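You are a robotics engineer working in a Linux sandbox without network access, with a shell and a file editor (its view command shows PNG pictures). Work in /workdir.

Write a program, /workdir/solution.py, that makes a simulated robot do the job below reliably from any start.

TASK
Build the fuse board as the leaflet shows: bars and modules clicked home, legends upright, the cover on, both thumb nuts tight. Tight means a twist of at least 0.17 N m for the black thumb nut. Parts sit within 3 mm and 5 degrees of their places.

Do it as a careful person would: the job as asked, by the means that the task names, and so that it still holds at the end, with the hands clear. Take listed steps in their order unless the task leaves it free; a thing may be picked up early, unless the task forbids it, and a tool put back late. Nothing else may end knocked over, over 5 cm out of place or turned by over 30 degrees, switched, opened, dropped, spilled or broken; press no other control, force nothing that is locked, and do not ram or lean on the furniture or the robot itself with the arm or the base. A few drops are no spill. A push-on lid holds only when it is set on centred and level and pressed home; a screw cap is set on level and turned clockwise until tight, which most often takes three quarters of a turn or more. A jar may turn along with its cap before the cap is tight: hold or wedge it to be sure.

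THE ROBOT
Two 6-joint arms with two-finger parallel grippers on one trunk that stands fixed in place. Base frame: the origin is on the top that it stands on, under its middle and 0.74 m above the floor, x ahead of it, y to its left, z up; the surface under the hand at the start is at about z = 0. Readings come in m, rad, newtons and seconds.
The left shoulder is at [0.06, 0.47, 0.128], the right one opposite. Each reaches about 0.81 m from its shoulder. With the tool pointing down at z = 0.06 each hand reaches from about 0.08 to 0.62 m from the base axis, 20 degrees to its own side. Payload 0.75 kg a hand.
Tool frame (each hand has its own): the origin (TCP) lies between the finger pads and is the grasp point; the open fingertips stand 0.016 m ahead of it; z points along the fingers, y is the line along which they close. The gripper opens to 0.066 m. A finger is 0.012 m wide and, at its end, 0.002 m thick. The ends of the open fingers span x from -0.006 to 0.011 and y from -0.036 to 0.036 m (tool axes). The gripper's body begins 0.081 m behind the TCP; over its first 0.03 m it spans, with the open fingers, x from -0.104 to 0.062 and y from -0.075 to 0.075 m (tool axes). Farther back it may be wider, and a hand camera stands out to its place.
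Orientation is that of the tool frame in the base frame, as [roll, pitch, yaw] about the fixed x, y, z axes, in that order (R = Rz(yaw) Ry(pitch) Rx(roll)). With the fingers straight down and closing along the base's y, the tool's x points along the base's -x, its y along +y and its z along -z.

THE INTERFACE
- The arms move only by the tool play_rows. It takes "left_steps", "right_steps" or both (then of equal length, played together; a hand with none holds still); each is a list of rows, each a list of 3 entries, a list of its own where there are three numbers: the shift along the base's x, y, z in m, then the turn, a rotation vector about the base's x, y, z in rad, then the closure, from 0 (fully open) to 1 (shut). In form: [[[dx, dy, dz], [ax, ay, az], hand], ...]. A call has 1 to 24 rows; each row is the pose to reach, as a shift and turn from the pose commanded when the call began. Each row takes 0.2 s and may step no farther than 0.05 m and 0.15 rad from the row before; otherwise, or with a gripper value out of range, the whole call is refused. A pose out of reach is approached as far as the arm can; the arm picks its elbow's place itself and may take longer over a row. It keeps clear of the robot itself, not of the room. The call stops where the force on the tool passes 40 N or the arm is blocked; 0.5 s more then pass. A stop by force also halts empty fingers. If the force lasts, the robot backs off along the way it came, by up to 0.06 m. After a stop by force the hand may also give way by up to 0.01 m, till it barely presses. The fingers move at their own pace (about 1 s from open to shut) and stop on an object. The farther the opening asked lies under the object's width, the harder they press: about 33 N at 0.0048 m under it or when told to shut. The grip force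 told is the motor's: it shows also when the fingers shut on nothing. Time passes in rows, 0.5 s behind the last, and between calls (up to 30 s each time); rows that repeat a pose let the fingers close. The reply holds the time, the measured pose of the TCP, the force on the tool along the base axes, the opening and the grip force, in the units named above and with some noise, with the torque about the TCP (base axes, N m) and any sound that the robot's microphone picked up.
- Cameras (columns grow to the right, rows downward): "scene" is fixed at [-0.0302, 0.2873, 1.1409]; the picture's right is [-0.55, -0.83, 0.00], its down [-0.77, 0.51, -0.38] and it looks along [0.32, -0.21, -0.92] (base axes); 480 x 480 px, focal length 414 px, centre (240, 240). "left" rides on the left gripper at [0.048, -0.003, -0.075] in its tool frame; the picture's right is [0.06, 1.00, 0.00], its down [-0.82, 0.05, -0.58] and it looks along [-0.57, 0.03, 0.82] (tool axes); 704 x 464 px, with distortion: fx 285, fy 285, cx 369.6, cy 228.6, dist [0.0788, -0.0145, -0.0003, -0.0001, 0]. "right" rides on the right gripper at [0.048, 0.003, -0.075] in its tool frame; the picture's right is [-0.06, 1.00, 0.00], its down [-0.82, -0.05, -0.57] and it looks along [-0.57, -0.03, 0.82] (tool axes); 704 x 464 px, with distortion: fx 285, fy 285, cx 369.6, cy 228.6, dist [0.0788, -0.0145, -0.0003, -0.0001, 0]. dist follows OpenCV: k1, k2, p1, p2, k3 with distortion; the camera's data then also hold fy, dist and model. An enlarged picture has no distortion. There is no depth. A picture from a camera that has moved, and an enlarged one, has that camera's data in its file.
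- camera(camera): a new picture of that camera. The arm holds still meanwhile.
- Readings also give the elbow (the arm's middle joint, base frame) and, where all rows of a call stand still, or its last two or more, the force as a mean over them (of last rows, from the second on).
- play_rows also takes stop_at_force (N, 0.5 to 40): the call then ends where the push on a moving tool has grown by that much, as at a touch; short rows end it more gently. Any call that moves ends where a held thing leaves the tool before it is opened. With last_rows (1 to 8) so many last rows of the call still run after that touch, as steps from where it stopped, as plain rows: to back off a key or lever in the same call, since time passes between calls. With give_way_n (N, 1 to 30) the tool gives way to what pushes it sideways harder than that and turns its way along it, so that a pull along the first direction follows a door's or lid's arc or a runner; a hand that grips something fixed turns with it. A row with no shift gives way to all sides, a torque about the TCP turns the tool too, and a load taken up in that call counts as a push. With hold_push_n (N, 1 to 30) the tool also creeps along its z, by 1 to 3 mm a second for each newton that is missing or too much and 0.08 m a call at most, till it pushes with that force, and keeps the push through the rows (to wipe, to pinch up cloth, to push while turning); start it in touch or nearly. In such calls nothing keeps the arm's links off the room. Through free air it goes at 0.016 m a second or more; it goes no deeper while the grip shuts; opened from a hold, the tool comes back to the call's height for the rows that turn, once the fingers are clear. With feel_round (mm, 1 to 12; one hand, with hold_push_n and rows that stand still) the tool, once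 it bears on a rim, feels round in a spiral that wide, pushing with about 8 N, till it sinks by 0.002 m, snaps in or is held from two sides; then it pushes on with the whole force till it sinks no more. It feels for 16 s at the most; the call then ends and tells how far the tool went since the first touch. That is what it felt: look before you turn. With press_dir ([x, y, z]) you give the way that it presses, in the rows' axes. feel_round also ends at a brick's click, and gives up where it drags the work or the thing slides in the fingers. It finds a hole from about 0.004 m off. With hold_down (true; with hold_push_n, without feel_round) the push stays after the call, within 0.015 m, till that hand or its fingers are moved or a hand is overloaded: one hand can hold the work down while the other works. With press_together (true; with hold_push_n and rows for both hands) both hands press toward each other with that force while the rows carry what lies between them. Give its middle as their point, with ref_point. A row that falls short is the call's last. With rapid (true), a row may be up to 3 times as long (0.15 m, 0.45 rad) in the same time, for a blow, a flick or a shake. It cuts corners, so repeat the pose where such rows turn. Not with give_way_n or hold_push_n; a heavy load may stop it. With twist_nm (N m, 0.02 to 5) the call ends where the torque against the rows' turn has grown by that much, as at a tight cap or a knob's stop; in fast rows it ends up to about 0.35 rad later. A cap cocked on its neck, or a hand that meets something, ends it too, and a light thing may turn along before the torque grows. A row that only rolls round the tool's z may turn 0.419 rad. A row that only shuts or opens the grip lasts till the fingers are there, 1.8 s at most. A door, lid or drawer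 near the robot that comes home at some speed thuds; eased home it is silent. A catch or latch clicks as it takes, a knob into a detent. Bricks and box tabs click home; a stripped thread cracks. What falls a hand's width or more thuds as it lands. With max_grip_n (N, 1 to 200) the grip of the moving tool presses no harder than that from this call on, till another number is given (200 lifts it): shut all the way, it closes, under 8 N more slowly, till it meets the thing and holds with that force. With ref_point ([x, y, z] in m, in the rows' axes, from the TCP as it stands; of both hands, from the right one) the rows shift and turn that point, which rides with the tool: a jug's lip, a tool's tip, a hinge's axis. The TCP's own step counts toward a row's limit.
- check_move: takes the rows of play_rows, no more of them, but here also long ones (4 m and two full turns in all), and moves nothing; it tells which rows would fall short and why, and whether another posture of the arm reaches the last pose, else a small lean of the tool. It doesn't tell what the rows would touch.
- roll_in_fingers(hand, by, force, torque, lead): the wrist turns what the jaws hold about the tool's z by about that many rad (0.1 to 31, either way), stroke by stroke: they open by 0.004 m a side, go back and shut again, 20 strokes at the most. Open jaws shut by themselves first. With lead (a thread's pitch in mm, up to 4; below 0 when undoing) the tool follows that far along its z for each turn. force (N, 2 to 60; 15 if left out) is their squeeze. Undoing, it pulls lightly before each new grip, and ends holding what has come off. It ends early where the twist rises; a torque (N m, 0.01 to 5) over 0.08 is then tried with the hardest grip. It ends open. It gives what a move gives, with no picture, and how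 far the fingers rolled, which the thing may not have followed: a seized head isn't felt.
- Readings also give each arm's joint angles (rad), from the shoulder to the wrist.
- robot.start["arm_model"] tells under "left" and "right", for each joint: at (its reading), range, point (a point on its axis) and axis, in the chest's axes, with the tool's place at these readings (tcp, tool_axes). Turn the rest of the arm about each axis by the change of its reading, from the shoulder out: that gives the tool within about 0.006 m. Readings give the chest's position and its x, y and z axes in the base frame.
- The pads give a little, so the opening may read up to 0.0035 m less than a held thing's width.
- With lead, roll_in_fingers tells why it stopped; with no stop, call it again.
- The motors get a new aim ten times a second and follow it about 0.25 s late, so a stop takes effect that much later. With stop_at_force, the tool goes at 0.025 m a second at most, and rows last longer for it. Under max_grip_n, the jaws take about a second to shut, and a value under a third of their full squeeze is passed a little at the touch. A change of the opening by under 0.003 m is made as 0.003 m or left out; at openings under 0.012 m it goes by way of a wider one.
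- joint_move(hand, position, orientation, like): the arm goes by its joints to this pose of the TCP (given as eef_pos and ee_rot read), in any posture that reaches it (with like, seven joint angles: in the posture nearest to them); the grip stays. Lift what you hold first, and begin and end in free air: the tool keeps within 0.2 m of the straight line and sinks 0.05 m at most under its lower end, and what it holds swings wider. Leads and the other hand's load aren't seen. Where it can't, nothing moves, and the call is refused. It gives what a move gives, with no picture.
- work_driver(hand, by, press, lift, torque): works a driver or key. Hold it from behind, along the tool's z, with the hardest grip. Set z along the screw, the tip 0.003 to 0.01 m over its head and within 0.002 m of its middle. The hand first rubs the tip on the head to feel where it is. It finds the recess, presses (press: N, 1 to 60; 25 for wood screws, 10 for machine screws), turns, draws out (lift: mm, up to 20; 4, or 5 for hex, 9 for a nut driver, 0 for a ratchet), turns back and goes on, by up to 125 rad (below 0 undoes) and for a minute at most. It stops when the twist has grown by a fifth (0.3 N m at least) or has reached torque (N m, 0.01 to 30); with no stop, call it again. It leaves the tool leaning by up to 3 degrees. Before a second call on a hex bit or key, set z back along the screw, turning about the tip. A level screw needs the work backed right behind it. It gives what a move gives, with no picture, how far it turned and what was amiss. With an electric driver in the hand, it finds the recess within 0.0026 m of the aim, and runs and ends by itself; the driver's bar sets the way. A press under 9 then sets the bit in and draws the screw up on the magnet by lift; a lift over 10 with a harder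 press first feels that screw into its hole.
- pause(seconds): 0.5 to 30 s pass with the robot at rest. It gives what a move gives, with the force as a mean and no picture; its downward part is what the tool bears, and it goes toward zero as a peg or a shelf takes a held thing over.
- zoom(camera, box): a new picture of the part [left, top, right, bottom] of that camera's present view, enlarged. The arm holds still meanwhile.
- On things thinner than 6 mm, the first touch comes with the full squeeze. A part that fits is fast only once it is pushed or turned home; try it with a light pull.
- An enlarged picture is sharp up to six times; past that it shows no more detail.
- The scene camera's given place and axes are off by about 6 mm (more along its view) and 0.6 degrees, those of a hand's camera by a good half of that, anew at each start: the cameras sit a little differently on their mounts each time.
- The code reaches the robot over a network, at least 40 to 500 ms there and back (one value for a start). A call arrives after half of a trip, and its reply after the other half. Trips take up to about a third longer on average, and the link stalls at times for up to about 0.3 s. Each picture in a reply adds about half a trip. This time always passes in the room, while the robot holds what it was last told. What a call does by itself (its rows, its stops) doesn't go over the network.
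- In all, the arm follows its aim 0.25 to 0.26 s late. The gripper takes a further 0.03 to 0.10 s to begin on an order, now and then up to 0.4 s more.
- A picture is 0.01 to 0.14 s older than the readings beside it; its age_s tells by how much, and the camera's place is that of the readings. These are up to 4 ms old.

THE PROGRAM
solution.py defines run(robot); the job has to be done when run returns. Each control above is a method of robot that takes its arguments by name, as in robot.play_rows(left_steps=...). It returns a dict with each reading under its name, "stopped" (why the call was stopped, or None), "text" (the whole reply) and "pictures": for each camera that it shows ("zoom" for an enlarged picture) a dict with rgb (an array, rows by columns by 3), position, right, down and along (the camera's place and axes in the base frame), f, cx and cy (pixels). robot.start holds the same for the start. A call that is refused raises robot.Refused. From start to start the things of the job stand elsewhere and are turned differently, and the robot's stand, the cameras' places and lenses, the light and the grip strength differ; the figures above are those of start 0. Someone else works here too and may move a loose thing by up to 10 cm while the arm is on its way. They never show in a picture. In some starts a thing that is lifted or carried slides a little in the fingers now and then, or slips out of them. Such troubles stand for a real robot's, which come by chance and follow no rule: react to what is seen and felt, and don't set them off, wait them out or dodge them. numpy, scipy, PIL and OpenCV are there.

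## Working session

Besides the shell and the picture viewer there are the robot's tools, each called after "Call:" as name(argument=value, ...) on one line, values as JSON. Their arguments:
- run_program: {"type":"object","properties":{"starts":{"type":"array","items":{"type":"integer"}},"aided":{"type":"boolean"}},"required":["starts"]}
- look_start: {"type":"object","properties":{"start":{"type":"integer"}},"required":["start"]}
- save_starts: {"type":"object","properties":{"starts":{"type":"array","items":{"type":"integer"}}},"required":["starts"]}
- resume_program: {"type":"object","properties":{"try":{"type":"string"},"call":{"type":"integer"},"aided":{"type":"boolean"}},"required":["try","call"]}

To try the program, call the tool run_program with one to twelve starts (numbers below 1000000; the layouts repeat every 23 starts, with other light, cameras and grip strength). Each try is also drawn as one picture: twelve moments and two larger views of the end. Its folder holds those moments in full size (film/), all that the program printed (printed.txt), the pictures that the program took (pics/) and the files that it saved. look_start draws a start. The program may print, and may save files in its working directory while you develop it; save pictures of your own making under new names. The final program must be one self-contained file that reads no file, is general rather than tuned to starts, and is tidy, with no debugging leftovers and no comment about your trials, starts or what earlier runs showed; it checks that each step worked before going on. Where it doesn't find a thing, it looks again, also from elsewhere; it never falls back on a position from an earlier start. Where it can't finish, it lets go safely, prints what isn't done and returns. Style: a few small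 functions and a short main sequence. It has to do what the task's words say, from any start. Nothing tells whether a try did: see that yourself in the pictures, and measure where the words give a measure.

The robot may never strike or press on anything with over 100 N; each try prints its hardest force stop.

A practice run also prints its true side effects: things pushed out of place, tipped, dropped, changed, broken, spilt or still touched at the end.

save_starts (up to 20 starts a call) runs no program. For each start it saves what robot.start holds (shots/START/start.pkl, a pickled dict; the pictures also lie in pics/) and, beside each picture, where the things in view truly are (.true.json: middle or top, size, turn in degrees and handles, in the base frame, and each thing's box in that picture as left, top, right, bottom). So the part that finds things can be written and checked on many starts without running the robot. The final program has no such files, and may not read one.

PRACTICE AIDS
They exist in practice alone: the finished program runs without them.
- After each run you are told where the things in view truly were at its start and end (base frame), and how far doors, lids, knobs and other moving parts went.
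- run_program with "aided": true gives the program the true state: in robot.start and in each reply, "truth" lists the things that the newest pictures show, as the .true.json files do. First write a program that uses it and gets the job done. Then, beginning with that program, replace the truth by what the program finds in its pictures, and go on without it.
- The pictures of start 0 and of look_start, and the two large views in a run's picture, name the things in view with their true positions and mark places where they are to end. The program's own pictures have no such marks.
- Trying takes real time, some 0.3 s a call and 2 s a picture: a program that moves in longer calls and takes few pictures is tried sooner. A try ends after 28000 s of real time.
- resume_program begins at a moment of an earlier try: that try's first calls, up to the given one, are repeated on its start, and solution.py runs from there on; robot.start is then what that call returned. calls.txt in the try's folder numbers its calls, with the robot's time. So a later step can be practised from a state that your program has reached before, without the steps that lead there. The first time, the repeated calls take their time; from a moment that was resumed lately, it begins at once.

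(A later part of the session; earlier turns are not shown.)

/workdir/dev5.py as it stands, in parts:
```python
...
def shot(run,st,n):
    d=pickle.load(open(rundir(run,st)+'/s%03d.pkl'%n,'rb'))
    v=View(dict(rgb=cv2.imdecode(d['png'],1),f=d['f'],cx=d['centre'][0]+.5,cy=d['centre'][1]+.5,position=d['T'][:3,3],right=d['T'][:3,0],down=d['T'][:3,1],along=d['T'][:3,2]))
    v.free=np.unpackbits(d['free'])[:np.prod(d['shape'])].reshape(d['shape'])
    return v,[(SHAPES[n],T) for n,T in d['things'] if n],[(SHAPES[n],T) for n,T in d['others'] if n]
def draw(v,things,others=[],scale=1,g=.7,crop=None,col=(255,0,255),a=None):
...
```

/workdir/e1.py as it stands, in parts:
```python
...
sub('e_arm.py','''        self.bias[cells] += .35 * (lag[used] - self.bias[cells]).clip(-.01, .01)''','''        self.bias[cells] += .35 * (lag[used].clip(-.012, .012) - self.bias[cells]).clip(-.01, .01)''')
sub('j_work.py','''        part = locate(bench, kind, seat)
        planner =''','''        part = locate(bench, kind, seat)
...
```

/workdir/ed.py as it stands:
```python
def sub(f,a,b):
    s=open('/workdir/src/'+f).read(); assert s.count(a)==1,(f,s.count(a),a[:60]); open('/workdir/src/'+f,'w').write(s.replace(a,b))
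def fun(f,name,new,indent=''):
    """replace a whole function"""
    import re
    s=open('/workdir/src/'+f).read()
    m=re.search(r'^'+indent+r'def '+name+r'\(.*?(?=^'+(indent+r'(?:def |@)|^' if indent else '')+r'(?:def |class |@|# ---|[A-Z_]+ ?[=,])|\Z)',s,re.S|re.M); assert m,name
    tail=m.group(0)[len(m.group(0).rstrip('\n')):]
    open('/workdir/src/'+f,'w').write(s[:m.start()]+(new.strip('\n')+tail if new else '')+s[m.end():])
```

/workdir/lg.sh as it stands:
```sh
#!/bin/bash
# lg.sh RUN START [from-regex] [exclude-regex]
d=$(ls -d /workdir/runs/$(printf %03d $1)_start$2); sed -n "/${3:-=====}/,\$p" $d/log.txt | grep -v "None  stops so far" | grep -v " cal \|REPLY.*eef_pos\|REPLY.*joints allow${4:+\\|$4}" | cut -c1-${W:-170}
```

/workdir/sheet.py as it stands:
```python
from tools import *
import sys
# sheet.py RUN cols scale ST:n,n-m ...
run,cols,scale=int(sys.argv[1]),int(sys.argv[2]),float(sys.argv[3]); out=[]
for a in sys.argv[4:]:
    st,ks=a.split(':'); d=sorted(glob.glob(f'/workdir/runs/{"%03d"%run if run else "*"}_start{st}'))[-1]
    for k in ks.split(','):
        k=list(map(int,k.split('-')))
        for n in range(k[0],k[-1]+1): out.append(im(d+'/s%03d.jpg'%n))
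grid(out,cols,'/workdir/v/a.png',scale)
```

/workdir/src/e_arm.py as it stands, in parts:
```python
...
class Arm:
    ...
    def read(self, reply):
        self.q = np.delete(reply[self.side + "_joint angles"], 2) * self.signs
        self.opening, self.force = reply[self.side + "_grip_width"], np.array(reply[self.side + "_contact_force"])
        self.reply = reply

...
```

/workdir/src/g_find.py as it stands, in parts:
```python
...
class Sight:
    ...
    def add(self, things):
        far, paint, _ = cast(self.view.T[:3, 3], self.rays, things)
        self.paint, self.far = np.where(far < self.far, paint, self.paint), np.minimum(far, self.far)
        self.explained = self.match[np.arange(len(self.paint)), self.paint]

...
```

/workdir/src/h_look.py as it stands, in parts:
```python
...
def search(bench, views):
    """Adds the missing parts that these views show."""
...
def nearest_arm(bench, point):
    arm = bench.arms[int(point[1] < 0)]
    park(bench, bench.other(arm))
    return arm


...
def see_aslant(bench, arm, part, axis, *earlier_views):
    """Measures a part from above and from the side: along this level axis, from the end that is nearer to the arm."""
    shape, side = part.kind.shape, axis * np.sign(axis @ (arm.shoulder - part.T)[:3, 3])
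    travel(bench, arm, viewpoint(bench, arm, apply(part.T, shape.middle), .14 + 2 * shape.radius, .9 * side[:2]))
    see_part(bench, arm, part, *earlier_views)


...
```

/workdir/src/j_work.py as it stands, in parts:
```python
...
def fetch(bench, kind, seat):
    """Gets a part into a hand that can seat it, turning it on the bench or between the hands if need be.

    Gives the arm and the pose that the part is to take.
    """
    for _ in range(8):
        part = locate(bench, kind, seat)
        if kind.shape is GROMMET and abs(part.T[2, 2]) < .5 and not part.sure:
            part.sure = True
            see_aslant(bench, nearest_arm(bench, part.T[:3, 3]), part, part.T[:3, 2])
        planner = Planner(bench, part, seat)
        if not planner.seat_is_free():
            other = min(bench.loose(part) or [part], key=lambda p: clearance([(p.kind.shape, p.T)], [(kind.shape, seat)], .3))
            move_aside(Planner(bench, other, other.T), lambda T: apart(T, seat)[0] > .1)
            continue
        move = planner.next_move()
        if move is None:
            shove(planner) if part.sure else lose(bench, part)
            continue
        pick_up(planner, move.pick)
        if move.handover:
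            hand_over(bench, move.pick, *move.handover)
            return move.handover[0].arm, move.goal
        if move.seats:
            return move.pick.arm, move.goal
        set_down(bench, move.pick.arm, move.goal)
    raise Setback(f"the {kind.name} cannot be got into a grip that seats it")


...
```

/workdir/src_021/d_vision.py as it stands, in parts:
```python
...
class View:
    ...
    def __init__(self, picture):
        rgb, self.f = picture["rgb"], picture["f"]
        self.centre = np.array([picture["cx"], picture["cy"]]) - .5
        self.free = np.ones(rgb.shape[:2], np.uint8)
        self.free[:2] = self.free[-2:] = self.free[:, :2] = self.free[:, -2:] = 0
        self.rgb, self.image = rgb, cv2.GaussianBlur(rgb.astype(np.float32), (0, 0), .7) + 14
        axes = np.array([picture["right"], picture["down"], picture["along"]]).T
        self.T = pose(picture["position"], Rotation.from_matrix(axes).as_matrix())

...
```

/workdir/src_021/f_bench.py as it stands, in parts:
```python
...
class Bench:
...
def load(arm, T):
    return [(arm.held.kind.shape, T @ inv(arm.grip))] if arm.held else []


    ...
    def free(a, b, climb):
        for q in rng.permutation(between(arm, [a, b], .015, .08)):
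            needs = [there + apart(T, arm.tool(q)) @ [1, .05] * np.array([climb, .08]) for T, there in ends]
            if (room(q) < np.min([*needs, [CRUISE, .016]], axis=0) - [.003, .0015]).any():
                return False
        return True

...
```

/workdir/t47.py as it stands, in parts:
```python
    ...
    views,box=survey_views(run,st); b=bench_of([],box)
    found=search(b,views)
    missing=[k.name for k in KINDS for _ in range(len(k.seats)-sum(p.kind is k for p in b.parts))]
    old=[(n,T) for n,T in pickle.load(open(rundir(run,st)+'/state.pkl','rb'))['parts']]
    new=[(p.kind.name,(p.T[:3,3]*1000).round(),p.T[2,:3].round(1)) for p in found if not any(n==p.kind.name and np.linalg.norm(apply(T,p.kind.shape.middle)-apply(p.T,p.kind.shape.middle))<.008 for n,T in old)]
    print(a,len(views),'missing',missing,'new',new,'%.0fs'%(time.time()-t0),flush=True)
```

View /workdir/v/a.png

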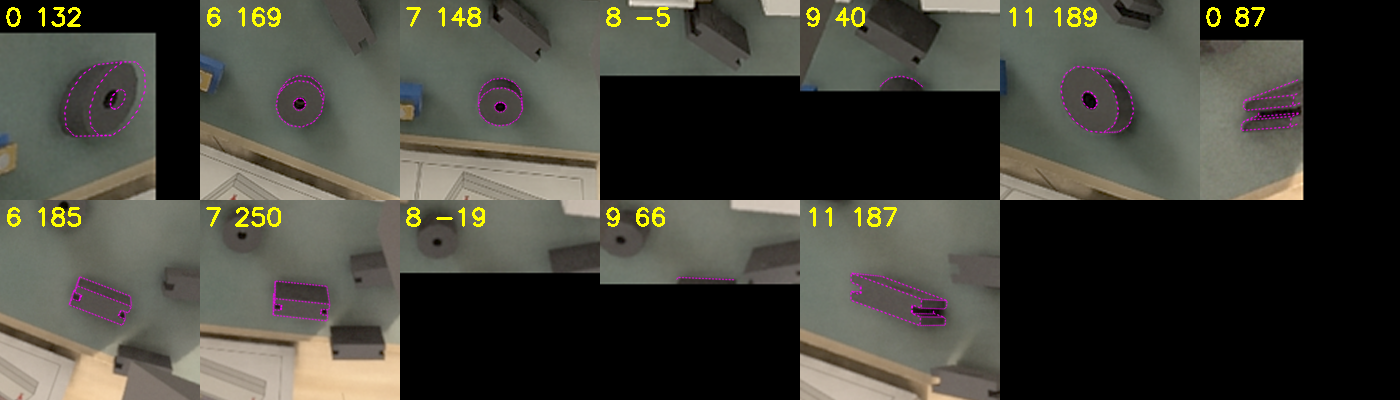

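```bash
cd /workdir && export OMP_NUM_THREADS=1 && python - <<'E'
from ed import *
sub('d_vision.py','''        self.free = np.ones(rgb.shape[:2], np.uint8)
        self.free[:2] = self.free[-2:] = self.free[:, :2] = self.free[:, -2:] = 0
''','''        self.free = np.pad(np.ones(rgb.shape[:2], np.uint8)[3:-3, 3:-3], 3)
''')
s=open('dev5.py').read()
s=s.replace(".reshape(d['shape'])\n",".reshape(d['shape']); v.free[-3:]=0\n"); open('dev5.py','w').write(s)
s=open('t47.py').read()
s=s.replace("found=search(b,views)","Q=[]; dev5.FOUND=lambda name,T,share,gain,right: name.startswith('=>') and Q.append((round(share*right,2),name[3:9],round(share,2),round(right,2)))\n    found=search(b,views)").replace("'%.0fs'","sorted(Q)[:2],'%.0fs'")
s=s.replace("(p.T[:3,3]*1000).round(),p.T[2,:3].round(1))","str((p.T[:3,3]*1000).round())+str(p.T[2,:3].round(1)))").replace("round(share*right,2),name[3:9],round(share,2),round(right,2)","'%.2f %s %.2f %.2f'%(share*right,name[3:9],share,right)")
open('t47.py','w').write(s)
E
ls -d runs/01[789]_start*/state.pkl | sed 's/runs.0//;s/_start/:/;s/.state.pkl//' | tr '\n' ' '; echo
(python t47.py 21:30 21:31 21:32 21:33 21:35 21:36 > v/o1.txt 2>&1 &  python t47.py 21:37 21:38 21:39 21:40 21:41 > v/o2.txt 2>&1; wait); cat v/o1.txt v/o2.txt
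```

```text
17:0 17:2 17:20 17:7 18:0 18:2 18:20 18:7 19:0 19:1 19:2 19:20 19:3 19:4 19:5 19:6 
21:30 12 missing [] new [] ['0.20 blue b 0.33 0.61', '0.20 grey b 0.23 0.88'] 27s
21:31 12 missing [] new [('grommet', '[476. 196.  11.][-0.  0.  1.]')] ['0.26 thumb  0.37 0.71', '0.30 purple 0.48 0.64'] 21s
21:32 12 missing [] new [('thumb nut', '[476. 187.   8.][-0.  0.  1.]'), ('grommet', '[541. 560.   5.][0.1 1.  0. ]')] ['0.19 purple 0.34 0.56', '0.21 busbar 0.30 0.69'] 21s
21:33 12 missing [] new [] ['0.20 green  0.33 0.62', '0.21 grey b 0.23 0.92'] 22s
21:35 12 missing [] new [('grommet', '[151. 431.   1.][0.1 0.  1. ]')] ['0.18 gromme 0.30 0.60', '0.27 blue b 0.47 0.58'] 21s
21:36 12 missing [] new [] ['0.19 grey b 0.22 0.86', '0.21 busbar 0.29 0.74'] 22s
21:37 12 missing [] new [] ['0.21 grey b 0.23 0.90', '0.23 busbar 0.27 0.84'] 27s
21:38 12 missing [] new [] ['0.20 green  0.34 0.59', '0.24 purple 0.38 0.63'] 20s
21:39 12 missing [] new [('grommet', '[490. 324.  10.][-0. -0.  1.]')] ['0.27 red ma 0.34 0.78', '0.28 thumb  0.38 0.73'] 22s
21:40 12 missing [] new [] ['0.28 green  0.37 0.77', '0.28 gromme 0.36 0.78'] 21s
21:41 12 missing [] new [] ['0.18 busbar 0.29 0.63', '0.29 gromme 0.46 0.64'] 23s
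```

```bash
cd /workdir && W=130 ./lg.sh 21 35 "c27 => gro" "above\|force\|at grasp\|search$\|cal \|peck\|pushed\|rubbed\|left \[" | sed -n '1,/===== 4/p' | grep -v "breaker\|switch\|nut" | head -90
```

```text
(no output)
```

```bash
cd /workdir && W=130 ./lg.sh 21 35 "=> gro" "above\|force\|at grasp\|search$\|cal \|peck\|pushed\|rubbed\|left \[" | sed -n '1,/===== 4/p' | grep -v "breaker\|switch\|nut" | head -70
```

```text
  104 c29 => grommet [487.2 523.4 10.4] [0.01 1.00 -0.08] 0.42 398.6 0.79
  104 c29 => grommet [499.0 241.1 9.1] [0.00 -0.01 1.00] 0.48 203.6 0.76
  104 c29 => grommet [480.8 431.6 13.8] [-0.02 -0.00 1.00] 0.52 154.5 0.74
  104 c29 => grommet [531.4 300.3 11.0] [0.20 -0.27 0.94] 0.29 57.0 0.44
  104 c29 ===== 0 grommet 269
  134 c30 #19 part grommet 0.37 0.63 [1.4 7.5 6.6 5.8 0.36 -0.81]
  134 c30 #20 part grommet 0.38 0.63 [1.3 7.9 7.0 5.9 0.29 -0.77]
  134 c30 pick grommet left 10.3 [0.00 2.5 12.5] [0.00 -1.0 0.00] 0.05
  155 c32 #21 part grommet 0.51 0.74 [0.18 -6.2 -2.2 -12.9 -1.9 -1.3]
  159 c34 #22 part grommet 0.43 0.78 [0.73 0.52 -9.7 -13.7 3.4 -0.71]
  164 c36 width 32.2 34.0
  166 c37 set down [148.0 284.5 6.0] 0.00
  172 c39 #23 load grommet 0.47 [-0.68 0.31 4.9 -3.0 2.5 1.3]
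  175 c41 down [-0.77 0.73 -1.6 0.07 -0.02 -0.66]
  179 c44 pick grommet left 0.00 [0.00 0.00 15.0] [0.00 0.00 -1.0] 0.03
  184 c45 #24 part grommet 0.47 0.90 [2.8 -1.4 -4.7 -0.27 -0.14 0.27]
  188 c47 #25 part grommet 0.50 0.85 [0.34 -0.12 -0.10 -0.33 0.08 0.00]
  192 c49 width 10.4 12.0
  197 c51 #26 load grommet 0.50 [-0.29 -0.05 0.39 0.33 -1.3 -0.38]
  199 c52 #27 load grommet 0.44 [-1.1 -0.05 0.36 0.10 -3.4 0.06]
  199 c52 #28 load grommet 0.45 [-1.2 -0.02 0.34 0.09 -3.5 -0.03]
  217 c62 #29 part grommet 0.30 0.86 [0.13 0.86 5.2 -0.33 -0.50 -0.20]
  217 c62 #30 part grommet 0.30 0.86 [0.15 0.88 5.4 -0.38 -0.57 -0.19]
  222 c63 #31 part grommet 0.48 0.90 [-0.05 -0.61 -4.2 -0.17 -0.19 -0.06]
  222 c63 ===== 1 grommet 431
  222 c63 pick grommet left 19.7 [0.00 0.00 15.0] [0.00 0.00 -1.0] 0.03
  231 c65 #32 part grommet 0.21 0.40 [0.82 1.2 -5.0 4.9 -0.74 4.7]
  231 c65 #33 part grommet 0.28 0.52 [4.4 -1.5 -19.1 4.1 0.75 0.34]
  231 c65 SETBACK the hand has no room at the grommet
  234 c67 pick grommet left 18.2 [0.00 0.00 19.0] [0.00 0.00 -1.0] 0.03
  235 c68 #34 part grommet 0.21 0.46 [0.19 2.1 0.16 -0.31 1.3 2.7]
  235 c68 #35 part grommet 0.19 0.42 [5.0 2.3 -6.0 -3.7 -1.7 0.12]
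  240 c70 #36 part grommet 0.23 0.49 [-6.5 -0.95 27.7 -102.1 139.1 -32.4]
  240 c70 #37 part grommet 0.23 0.47 [-4.8 -0.11 23.2 101.9 -134.3 31.6]
  240 c70 SETBACK the grommet lies otherwise than it seemed
  252 c75 => grommet [528.2 298.0 6.7] [-0.36 0.20 0.91] 0.53 148.7 0.59
  252 c75 pick grommet left 22.3 [0.00 0.00 17.0] [0.00 -0.34 -0.94] 0.05
  256 c76 #41 part grommet 0.56 0.65 [0.35 -1.1 1.8 -0.48 0.28 -0.13]
  261 c78 #42 part grommet 0.45 0.59 [-0.11 1.3 -0.51 0.15 0.13 0.07]
  261 c78 #43 part grommet 0.45 0.59 [-0.09 1.4 -0.52 0.18 0.09 0.05]
  266 c81 width 31.8 34.0
  268 c82 set down [476.0 128.0 9.0] 20.0
  281 c85 #44 load grommet 0.54 [-0.03 0.06 -0.70 0.16 0.87 -0.17]
  285 c87 down [-0.52 -1.5 -2.7 0.16 -0.22 -0.16]
  289 c90 pick grommet left 40.0 [0.00 4.5 17.0] [0.00 -0.77 -0.64] 0.05
  293 c91 #45 part grommet 0.61 0.87 [-2.3 2.4 0.82 3.4 0.01 0.96]
  298 c93 #46 part grommet 0.64 0.90 [0.52 -0.13 0.40 2.9 0.11 0.05]
  302 c95 width 31.8 34.0
  304 c96 set down [148.0 304.0 0.00] 50.0
  312 c98 #47 load grommet 0.58 [0.53 -0.41 1.4 -0.08 -0.44 0.11]
  315 c100 down [-0.34 0.09 -0.35 -0.13 -0.25 0.23]
  319 c103 pick grommet left 0.00 [0.00 0.00 15.0] [0.00 0.00 -1.0] 0.03
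  326 c105 #48 part grommet 0.44 0.72 [-2.8 0.48 27.3 88.6 154.4 0.29]
  326 c105 SETBACK the grommet lies otherwise than it seemed
  337 c108 #49 part grommet 0.46 0.70 [0.40 -0.33 -1.4 0.22 -0.00 -0.09]
  357 c117 => grommet [143.0 296.9 7.2] [-0.04 1.00 -0.05] 0.52 488.7 0.82
  357 c117 pick grommet left 40.0 [0.00 4.5 12.5] [0.00 -0.77 -0.64] 0.05
  364 c118 #53 part grommet 0.74 0.80 [-0.88 0.78 -0.89 0.05 -0.07 -0.11]
  369 c120 #54 part grommet 0.65 0.86 [0.21 0.10 0.62 2.5 -1.3 0.11]
  373 c122 width 31.8 34.0
  375 c123 set down [148.0 312.0 0.00] 50.0
  384 c125 #55 load grommet 0.61 [-0.49 0.45 -1.3 -0.24 -0.30 -0.08]
  388 c127 down [-0.88 -0.73 -0.30 0.06 -0.04 -0.98]
  392 c130 pick grommet left 0.00 [0.00 0.00 19.0] [0.00 0.00 -1.0] 0.03
  398 c132 #56 part grommet 0.45 0.69 [-2.0 -1.2 27.2 90.8 153.1 0.49]
  398 c132 SETBACK the grommet lies otherwise than it seemed
  410 c135 #57 part grommet 0.48 0.69 [0.45 0.13 -0.62 0.04 -0.11 0.01]
  430 c144 => grommet [143.8 304.7 5.3] [-0.05 1.00 -0.05] 0.52 506.6 0.84
  430 c144 pick grommet left 40.0 [0.00 4.5 12.5] [0.00 -0.77 -0.64] 0.05
  437 c145 #61 part grommet 0.74 0.82 [-0.69 0.12 0.78 -0.27 0.04 0.09]
```

```bash
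cd /workdir && export OMP_NUM_THREADS=1 && python sheet.py 21 3 0.7 35:46,47,48,55,56,21; grep -c "lies otherwise" runs/021_start*/log.txt | tr '\n' ' '; python - <<'E'
import json,glob
seen={}
for f in sorted(glob.glob('/workdir/shots/*/pics/*.true.json')):
    d=json.load(open(f))
    for t in (d if isinstance(d,list) else d.get('things',d)):
        if isinstance(t,dict): seen.setdefault(t['name'],set()).add(tuple(t.get('size',())))
print({k:sorted(v)[:2] for k,v in seen.items() if 'breaker' not in k})
E
```

```text
runs/021_start30/log.txt:0 runs/021_start31/log.txt:2 runs/021_start32/log.txt:0 runs/021_start33/log.txt:1 runs/021_start34/log.txt:0 runs/021_start35/log.txt:4 runs/021_start36/log.txt:0 runs/021_start37/log.txt:0 runs/021_start38/log.txt:0 runs/021_start39/log.txt:0 runs/021_start40/log.txt:0 runs/021_start41/log.txt:0 {'slide-in grommet': [(0.034, 0.012, 0.025)], 'orange busbar': [(0.18, 0.025, 0.024)], 'fuse board cover': [(0.27, 0.19, 0.047)], 'blue neutral bar': [(0.076, 0.014, 0.024)], 'green earth bar': [(0.076, 0.014, 0.024)], 'red main switch': [(0.036, 0.082, 0.076)], 'white trip switch': [(0.036, 0.082, 0.076)]}
```

View /workdir/v/a.png

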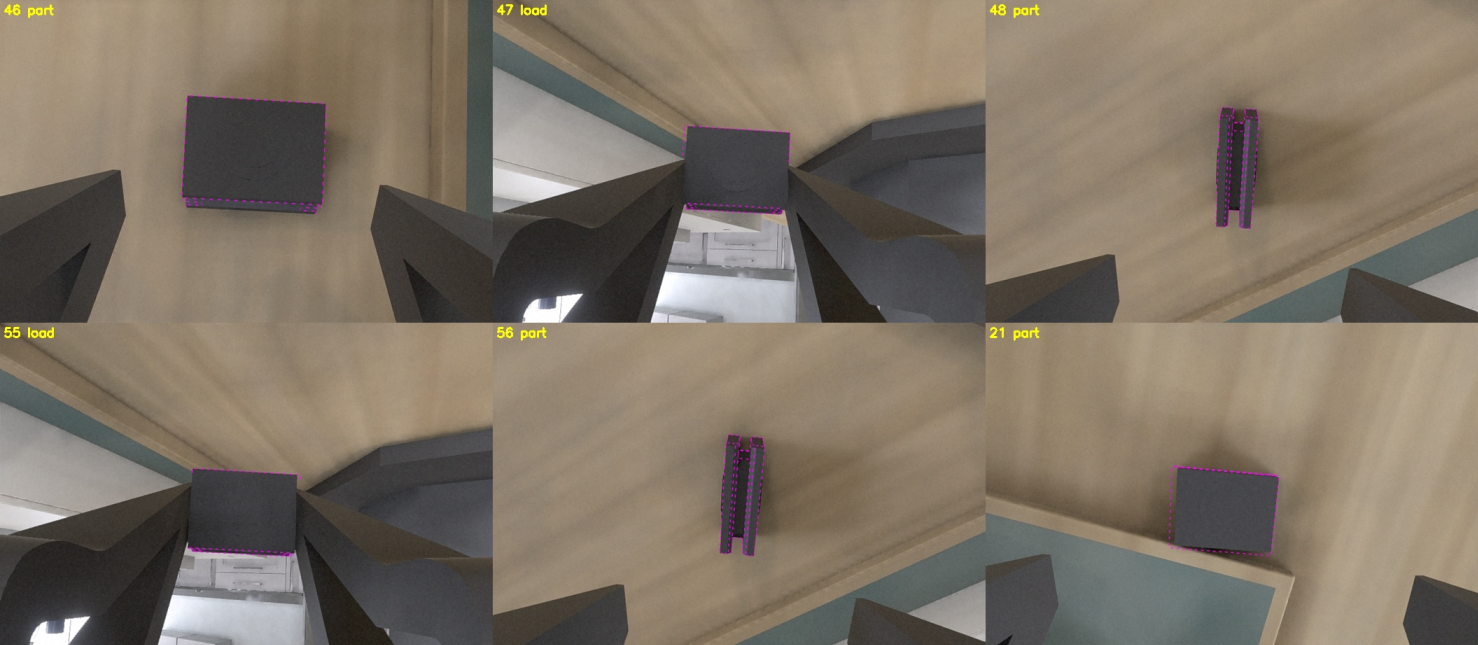

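```bash
cd /workdir && export OMP_NUM_THREADS=1 && python - <<'E'
from ed import *
sub('j_work.py','''abs(part.T[2, 2]) < .5 and not part.sure:
            part.sure = True
            see_aslant(bench, nearest_arm(bench, part.T[:3, 3]), part, part.T[:3, 2])
''','''abs(part.T[2, 2]) < .5:
            see_aslant(bench, nearest_arm(bench, part.T[:3, 3]), part, part.T[:3, 2])
            part.sure = True
''')
E
grep -h "#.* grey blank" runs/021_start3[067]/log.txt | cut -c1-100; A=$(for s in 30 36; do echo -n "$s:$(grep "#.* grey blank" runs/021_start$s/log.txt | sed 's/.*#\([0-9]*\).*/\1/' | sed -n '1p;3p;$p' | paste -sd,) "; done); python sheet.py 21 3 .7 $A
```

```text
  994 c405 #135 part grey blank 0.29 0.98 [-1.9 -4.7 -2.8 1.7 1.6 0.46]
  994 c405 #136 part grey blank 0.29 0.95 [-2.1 -4.6 -3.2 2.1 3.0 0.50]
  999 c407 #137 part grey blank 0.32 0.93 [1.4 0.98 -0.54 1.4 2.9 0.09]
  999 c407 #138 part grey blank 0.32 0.93 [1.7 1.5 0.01 -2.2 3.7 0.75]
 1012 c412 #139 load grey blank 0.56 [-1.3 -0.69 0.45 -1.7 2.7 -0.05]
 1024 c418 #140 part grey blank 0.51 0.97 [-1.3 1.8 0.08 -0.32 -0.02 0.63]
 1028 c420 #141 part grey blank 0.48 0.96 [-0.08 -0.10 -0.44 0.10 1.3 -0.39]
 1043 c425 #142 load grey blank 0.38 [-0.61 -0.34 -1.6 0.78 -0.11 -0.06]
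 1043 c425 #143 load grey blank 0.38 [-0.61 -0.33 -1.6 0.74 -0.12 -0.06]
 1057 c431 #144 part grey blank 0.52 0.99 [0.56 1.7 -0.98 -0.43 -0.66 0.11]
 1060 c433 #145 part grey blank 0.47 0.99 [-0.02 -0.26 -0.10 -0.57 -0.59 -0.22]
 1070 c437 #146 load grey blank 0.43 [0.58 0.54 -2.8 -0.03 0.43 -0.13]
 1070 c437 #147 load grey blank 0.43 [0.59 0.55 -2.8 -0.01 0.43 -0.14]
 1073 c438 #148 load grey blank 0.43 [0.02 0.11 -0.27 0.16 -0.11 -0.02]
 1073 c438 #149 load grey blank 0.42 [0.03 0.11 -0.27 0.17 -0.11 -0.02]
 1087 c448 #150 load grey blank 0.42 [-0.07 0.31 -0.10 -0.30 -0.15 -0.04]
 1087 c448 #151 load grey blank 0.42 [-0.06 0.33 -0.15 -0.27 -0.17 -0.04]
  966 c465 #129 part grey blank 0.29 0.94 [-2.0 0.49 2.1 0.25 -0.22 0.67]
  966 c465 #130 part grey blank 0.29 0.94 [-2.0 0.49 2.1 0.25 -0.23 0.67]
  970 c467 #131 part grey blank 0.29 0.93 [-0.75 -0.93 0.18 -0.30 0.35 0.26]
  970 c467 #132 part grey blank 0.29 0.93 [-0.75 -0.94 0.18 -0.30 0.35 0.26]
  986 c472 #133 load grey blank 0.43 [-1.5 0.34 -1.1 -0.77 -0.67 -0.07]
  986 c472 #134 load grey blank 0.48 [-1.6 -0.25 -1.7 -0.47 -1.2 -0.00]
  996 c478 #135 part grey blank 0.52 0.99 [2.0 0.30 -0.39 -0.47 0.04 -1.4]
  998 c480 #136 part grey blank 0.53 0.99 [-0.07 -0.14 -0.16 -0.50 0.10 -0.01]
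 1006 c484 #137 load grey blank 0.48 [0.75 1.0 -2.4 -0.43 0.17 -0.02]
 1010 c485 #138 load grey blank 0.44 [-0.02 0.01 -0.10 0.06 -0.06 0.01]
 1010 c485 #139 load grey blank 0.44 [-0.02 0.01 -0.10 0.06 -0.06 0.01]
 1043 c452 #137 part grey blank 0.29 0.94 [-1.5 -0.18 -2.9 -1.6 0.29 -0.55]
 1043 c452 #138 part grey blank 0.29 0.94 [-1.5 -0.19 -3.0 -1.6 0.30 -0.54]
 1048 c454 #139 part grey blank 0.28 0.95 [0.74 -0.76 -0.17 -0.24 -0.01 0.01]
 1048 c454 #140 part grey blank 0.28 0.95 [0.74 -0.77 -0.17 -0.25 -0.01 0.01]
 1065 c460 #141 load grey blank 0.45 [-1.1 -0.67 -0.37 -0.20 -0.68 -0.12]
 1065 c460 #142 load grey blank 0.45 [-1.1 -0.67 -0.37 -0.20 -0.68 -0.12]
 1077 c466 #143 part grey blank 0.50 0.99 [1.6 -1.1 -0.81 -0.47 -0.32 -0.79]
 1081 c468 #144 part grey blank 0.50 0.99 [0.11 -0.13 -0.18 -0.55 -0.31 0.01]
 1090 c472 #145 load grey blank 0.41 [1.4 0.33 -1.5 0.14 0.35 0.21]
 1090 c472 #146 load grey blank 0.39 [1.0 0.00 -0.23 -0.40 0.62 0.06]
 1093 c473 #147 load grey blank 0.40 [0.01 0.24 -0.12 -0.22 -0.05 -0.02]
 1093 c473 #148 load grey blank 0.40 [0.01 0.24 -0.11 -0.22 -0.04 -0.02]
```

View /workdir/v/a.png

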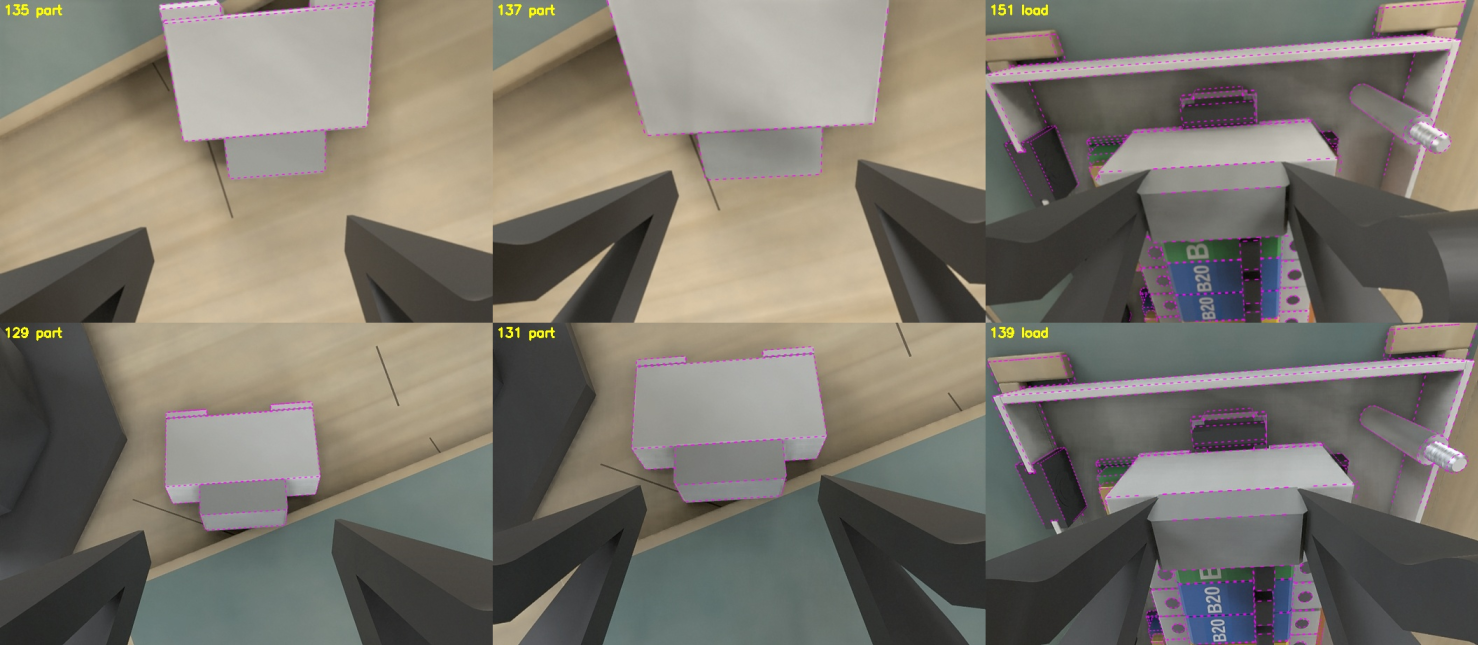

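```bash
cd /workdir && W=190 ./lg.sh 21 32 "===== 17" "above\|at grasp\|search$" | head -32; W=130 ./lg.sh 21 31 "===== 8" "above\|force\|at grasp\|search$\|cal \|peck\|pushed\|rubbed\|left \[\|load\|width\| down \[.*\]$" | sed -n '1,/===== 9/p' | grep -v " part " | head -40
```

```text
 2350 c1057 ===== 17 cover 5314
 2350 c1057 pick cover left 0.00 [0.00 0.00 42.5] [0.00 0.00 -1.0] 0.07
 2358 c1059 #342 part cover 0.48 0.94 [1.7 -1.1 -0.87 -0.43 0.45 -0.45]
 2362 c1061 #343 part cover 0.42 0.91 [-0.09 -0.23 -0.03 -0.13 0.47 0.11]
 2367 c1064 REPLY play_rows stopped in row 1 (left hand): the force on the tool passed its limit at 46 N (the readings are from after the stop); the commanded pose is now the measured one  
 2367 c1064 SETBACK the left arm fell short: stopped in row 1 (left hand): the force on the tool passed its limit at 46 N (the readings are from after the stop); the commanded pose is now th
 2371 c1067 pick cover left 0.00 [0.00 0.00 42.5] [0.00 0.00 -1.0] 0.07
 2373 c1068 #344 part cover 0.25 0.59 [-4.1 -49.4 7.1 2.6 33.8 1.5]
 2373 c1068 #345 part cover 0.31 0.86 [-3.4 -7.1 46.8 0.68 0.20 0.10]
 2378 c1070 #346 part cover 0.48 0.93 [-1.9 8.5 -46.8 -0.28 0.28 -0.04]
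 2383 c1071 REPLY play_rows stopped in row 11 (left hand): the force on the tool passed its limit at 46 N (the readings are from after the stop); the commanded pose is now the measured one  
 2383 c1071 SETBACK the left arm fell short: stopped in row 11 (left hand): the force on the tool passed its limit at 46 N (the readings are from after the stop); the commanded pose is now t
 2387 c1074 pick cover left 0.00 [0.00 0.00 42.5] [0.00 0.00 -1.0] 0.07
 2388 c1075 #347 part cover 0.47 0.92 [0.06 -0.42 -0.26 -0.33 0.38 -0.12]
 2392 c1077 #348 part cover 0.42 0.91 [0.36 0.11 0.02 -0.11 0.52 -0.02]
 2396 c1078 REPLY play_rows stopped in row 4 (left hand): the force on the tool passed its limit at 42 N (the readings are from after the stop); the commanded pose is now the measured one  
 2396 c1078 SETBACK the left arm fell short: stopped in row 4 (left hand): the force on the tool passed its limit at 42 N (the readings are from after the stop); the commanded pose is now th
 2399 c1081 pick cover left 0.00 [15.0 0.00 42.5] [0.00 0.00 -1.0] 0.07
 2401 c1082 #349 part cover 0.47 0.93 [-0.77 -0.42 -0.46 -0.34 0.44 0.02]
 2405 c1084 #350 part cover 0.42 0.91 [0.20 -0.26 -0.34 -0.13 0.48 0.09]
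 2409 c1086 REPLY play_rows stopped in row 1 (left hand): the force on the tool passed its limit at 42 N (the readings are from after the stop); the commanded pose is now the measured one  
 2409 c1086 SETBACK the left arm fell short: stopped in row 1 (left hand): the force on the tool passed its limit at 42 N (the readings are from after the stop); the commanded pose is now th
 2413 c1089 pick cover left 0.00 [-15.0 0.00 42.5] [0.00 0.00 -1.0] 0.07
 2414 c1090 #351 part cover 0.48 0.93 [-0.48 0.47 0.09 -0.37 0.38 -0.10]
 2418 c1092 #352 part cover 0.42 0.90 [0.16 -0.72 -0.02 -0.22 0.46 -0.05]
 2422 c1093 REPLY play_rows stopped in row 4 (left hand): the force on the tool passed its limit at 42 N (the readings are from after the stop); the commanded pose is now the measured one  
 2422 c1093 SETBACK the left arm fell short: stopped in row 4 (left hand): the force on the tool passed its limit at 42 N (the readings are from after the stop); the commanded pose is now th
 2425 c1096 pick cover left 0.00 [0.00 0.00 42.5] [0.00 0.00 -1.0] 0.07
 2426 c1097 #353 part cover 0.48 0.93 [-0.37 0.31 -0.14 -0.40 0.38 0.01]
 2431 c1099 #354 part cover 0.42 0.91 [-0.66 -0.70 -0.30 -0.14 -0.33 0.38]
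 2434 c1100 REPLY play_rows stopped in row 4 (left hand): the force on the tool passed its limit at 41 N (the readings are from after the stop); the commanded pose is now the measured one  
 2434 c1100 SETBACK the left arm fell short: stopped in row 4 (left hand): the force on the tool passed its limit at 41 N (the readings are from after the stop); the commanded pose is now th
 1494 c470 ===== 8 white trip switch 3411
 1506 c474 => white trip switch [420.2 -181.9 28.2] [1.00 -0.01 0.00] 0.36 2851.9 0.92
 1506 c474 => grommet [400.5 -97.8 38.6] [0.04 0.00 -1.00] 0.54 106.4 0.69
 1506 c474 shove white trip switch right [-18.8 6.8 0.00] 0.00
 1537 c484 => white trip switch [409.9 -182.6 29.9] [1.00 -0.01 0.01] 0.48 3049.6 0.94
 1537 c484 shove white trip switch right [-18.8 6.8 0.00] 0.00
 1564 c494 => white trip switch [406.0 -180.6 30.5] [1.00 0.01 -0.00] 0.40 2920.2 0.93
 1564 c494 shove white trip switch right [-18.8 6.8 0.00] 0.00
 1591 c504 => white trip switch [399.8 -181.1 27.2] [1.00 -0.02 0.01] 0.54 3092.7 0.95
 1591 c504 shove white trip switch right [-18.8 6.8 0.00] 0.00
 1617 c514 => white trip switch [390.4 -178.8 27.0] [1.00 0.01 -0.00] 0.56 3098.3 0.94
 1617 c514 shove white trip switch right [18.8 6.8 0.00] 17.2
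 1644 c524 => white trip switch [405.4 -173.2 27.3] [1.00 0.00 0.01] 0.56 3192.4 0.95
 1644 c524 pick white trip switch right 0.00 [7.0 0.00 62.5] [-1.0 0.00 -0.00] 0.05
 1668 c531 set down [325.8 -200.0 26.7] 0.00
 1680 c537 pick white trip switch right 40.0 [0.00 0.00 60.0] [-0.77 0.00 -0.64] 0.05
 1698 c544 set down [460.0 -68.0 9.0] 50.0
 1716 c551 SETBACK the white trip switch cannot be got into a grip that seats it
 1717 c553 pick white trip switch right 10.0 [7.0 0.00 57.5] [-0.17 0.00 -0.98] 0.06
 1744 c567 REPLY play_rows None snap 
 1749 c571 ===== 9 black breaker 3798
```

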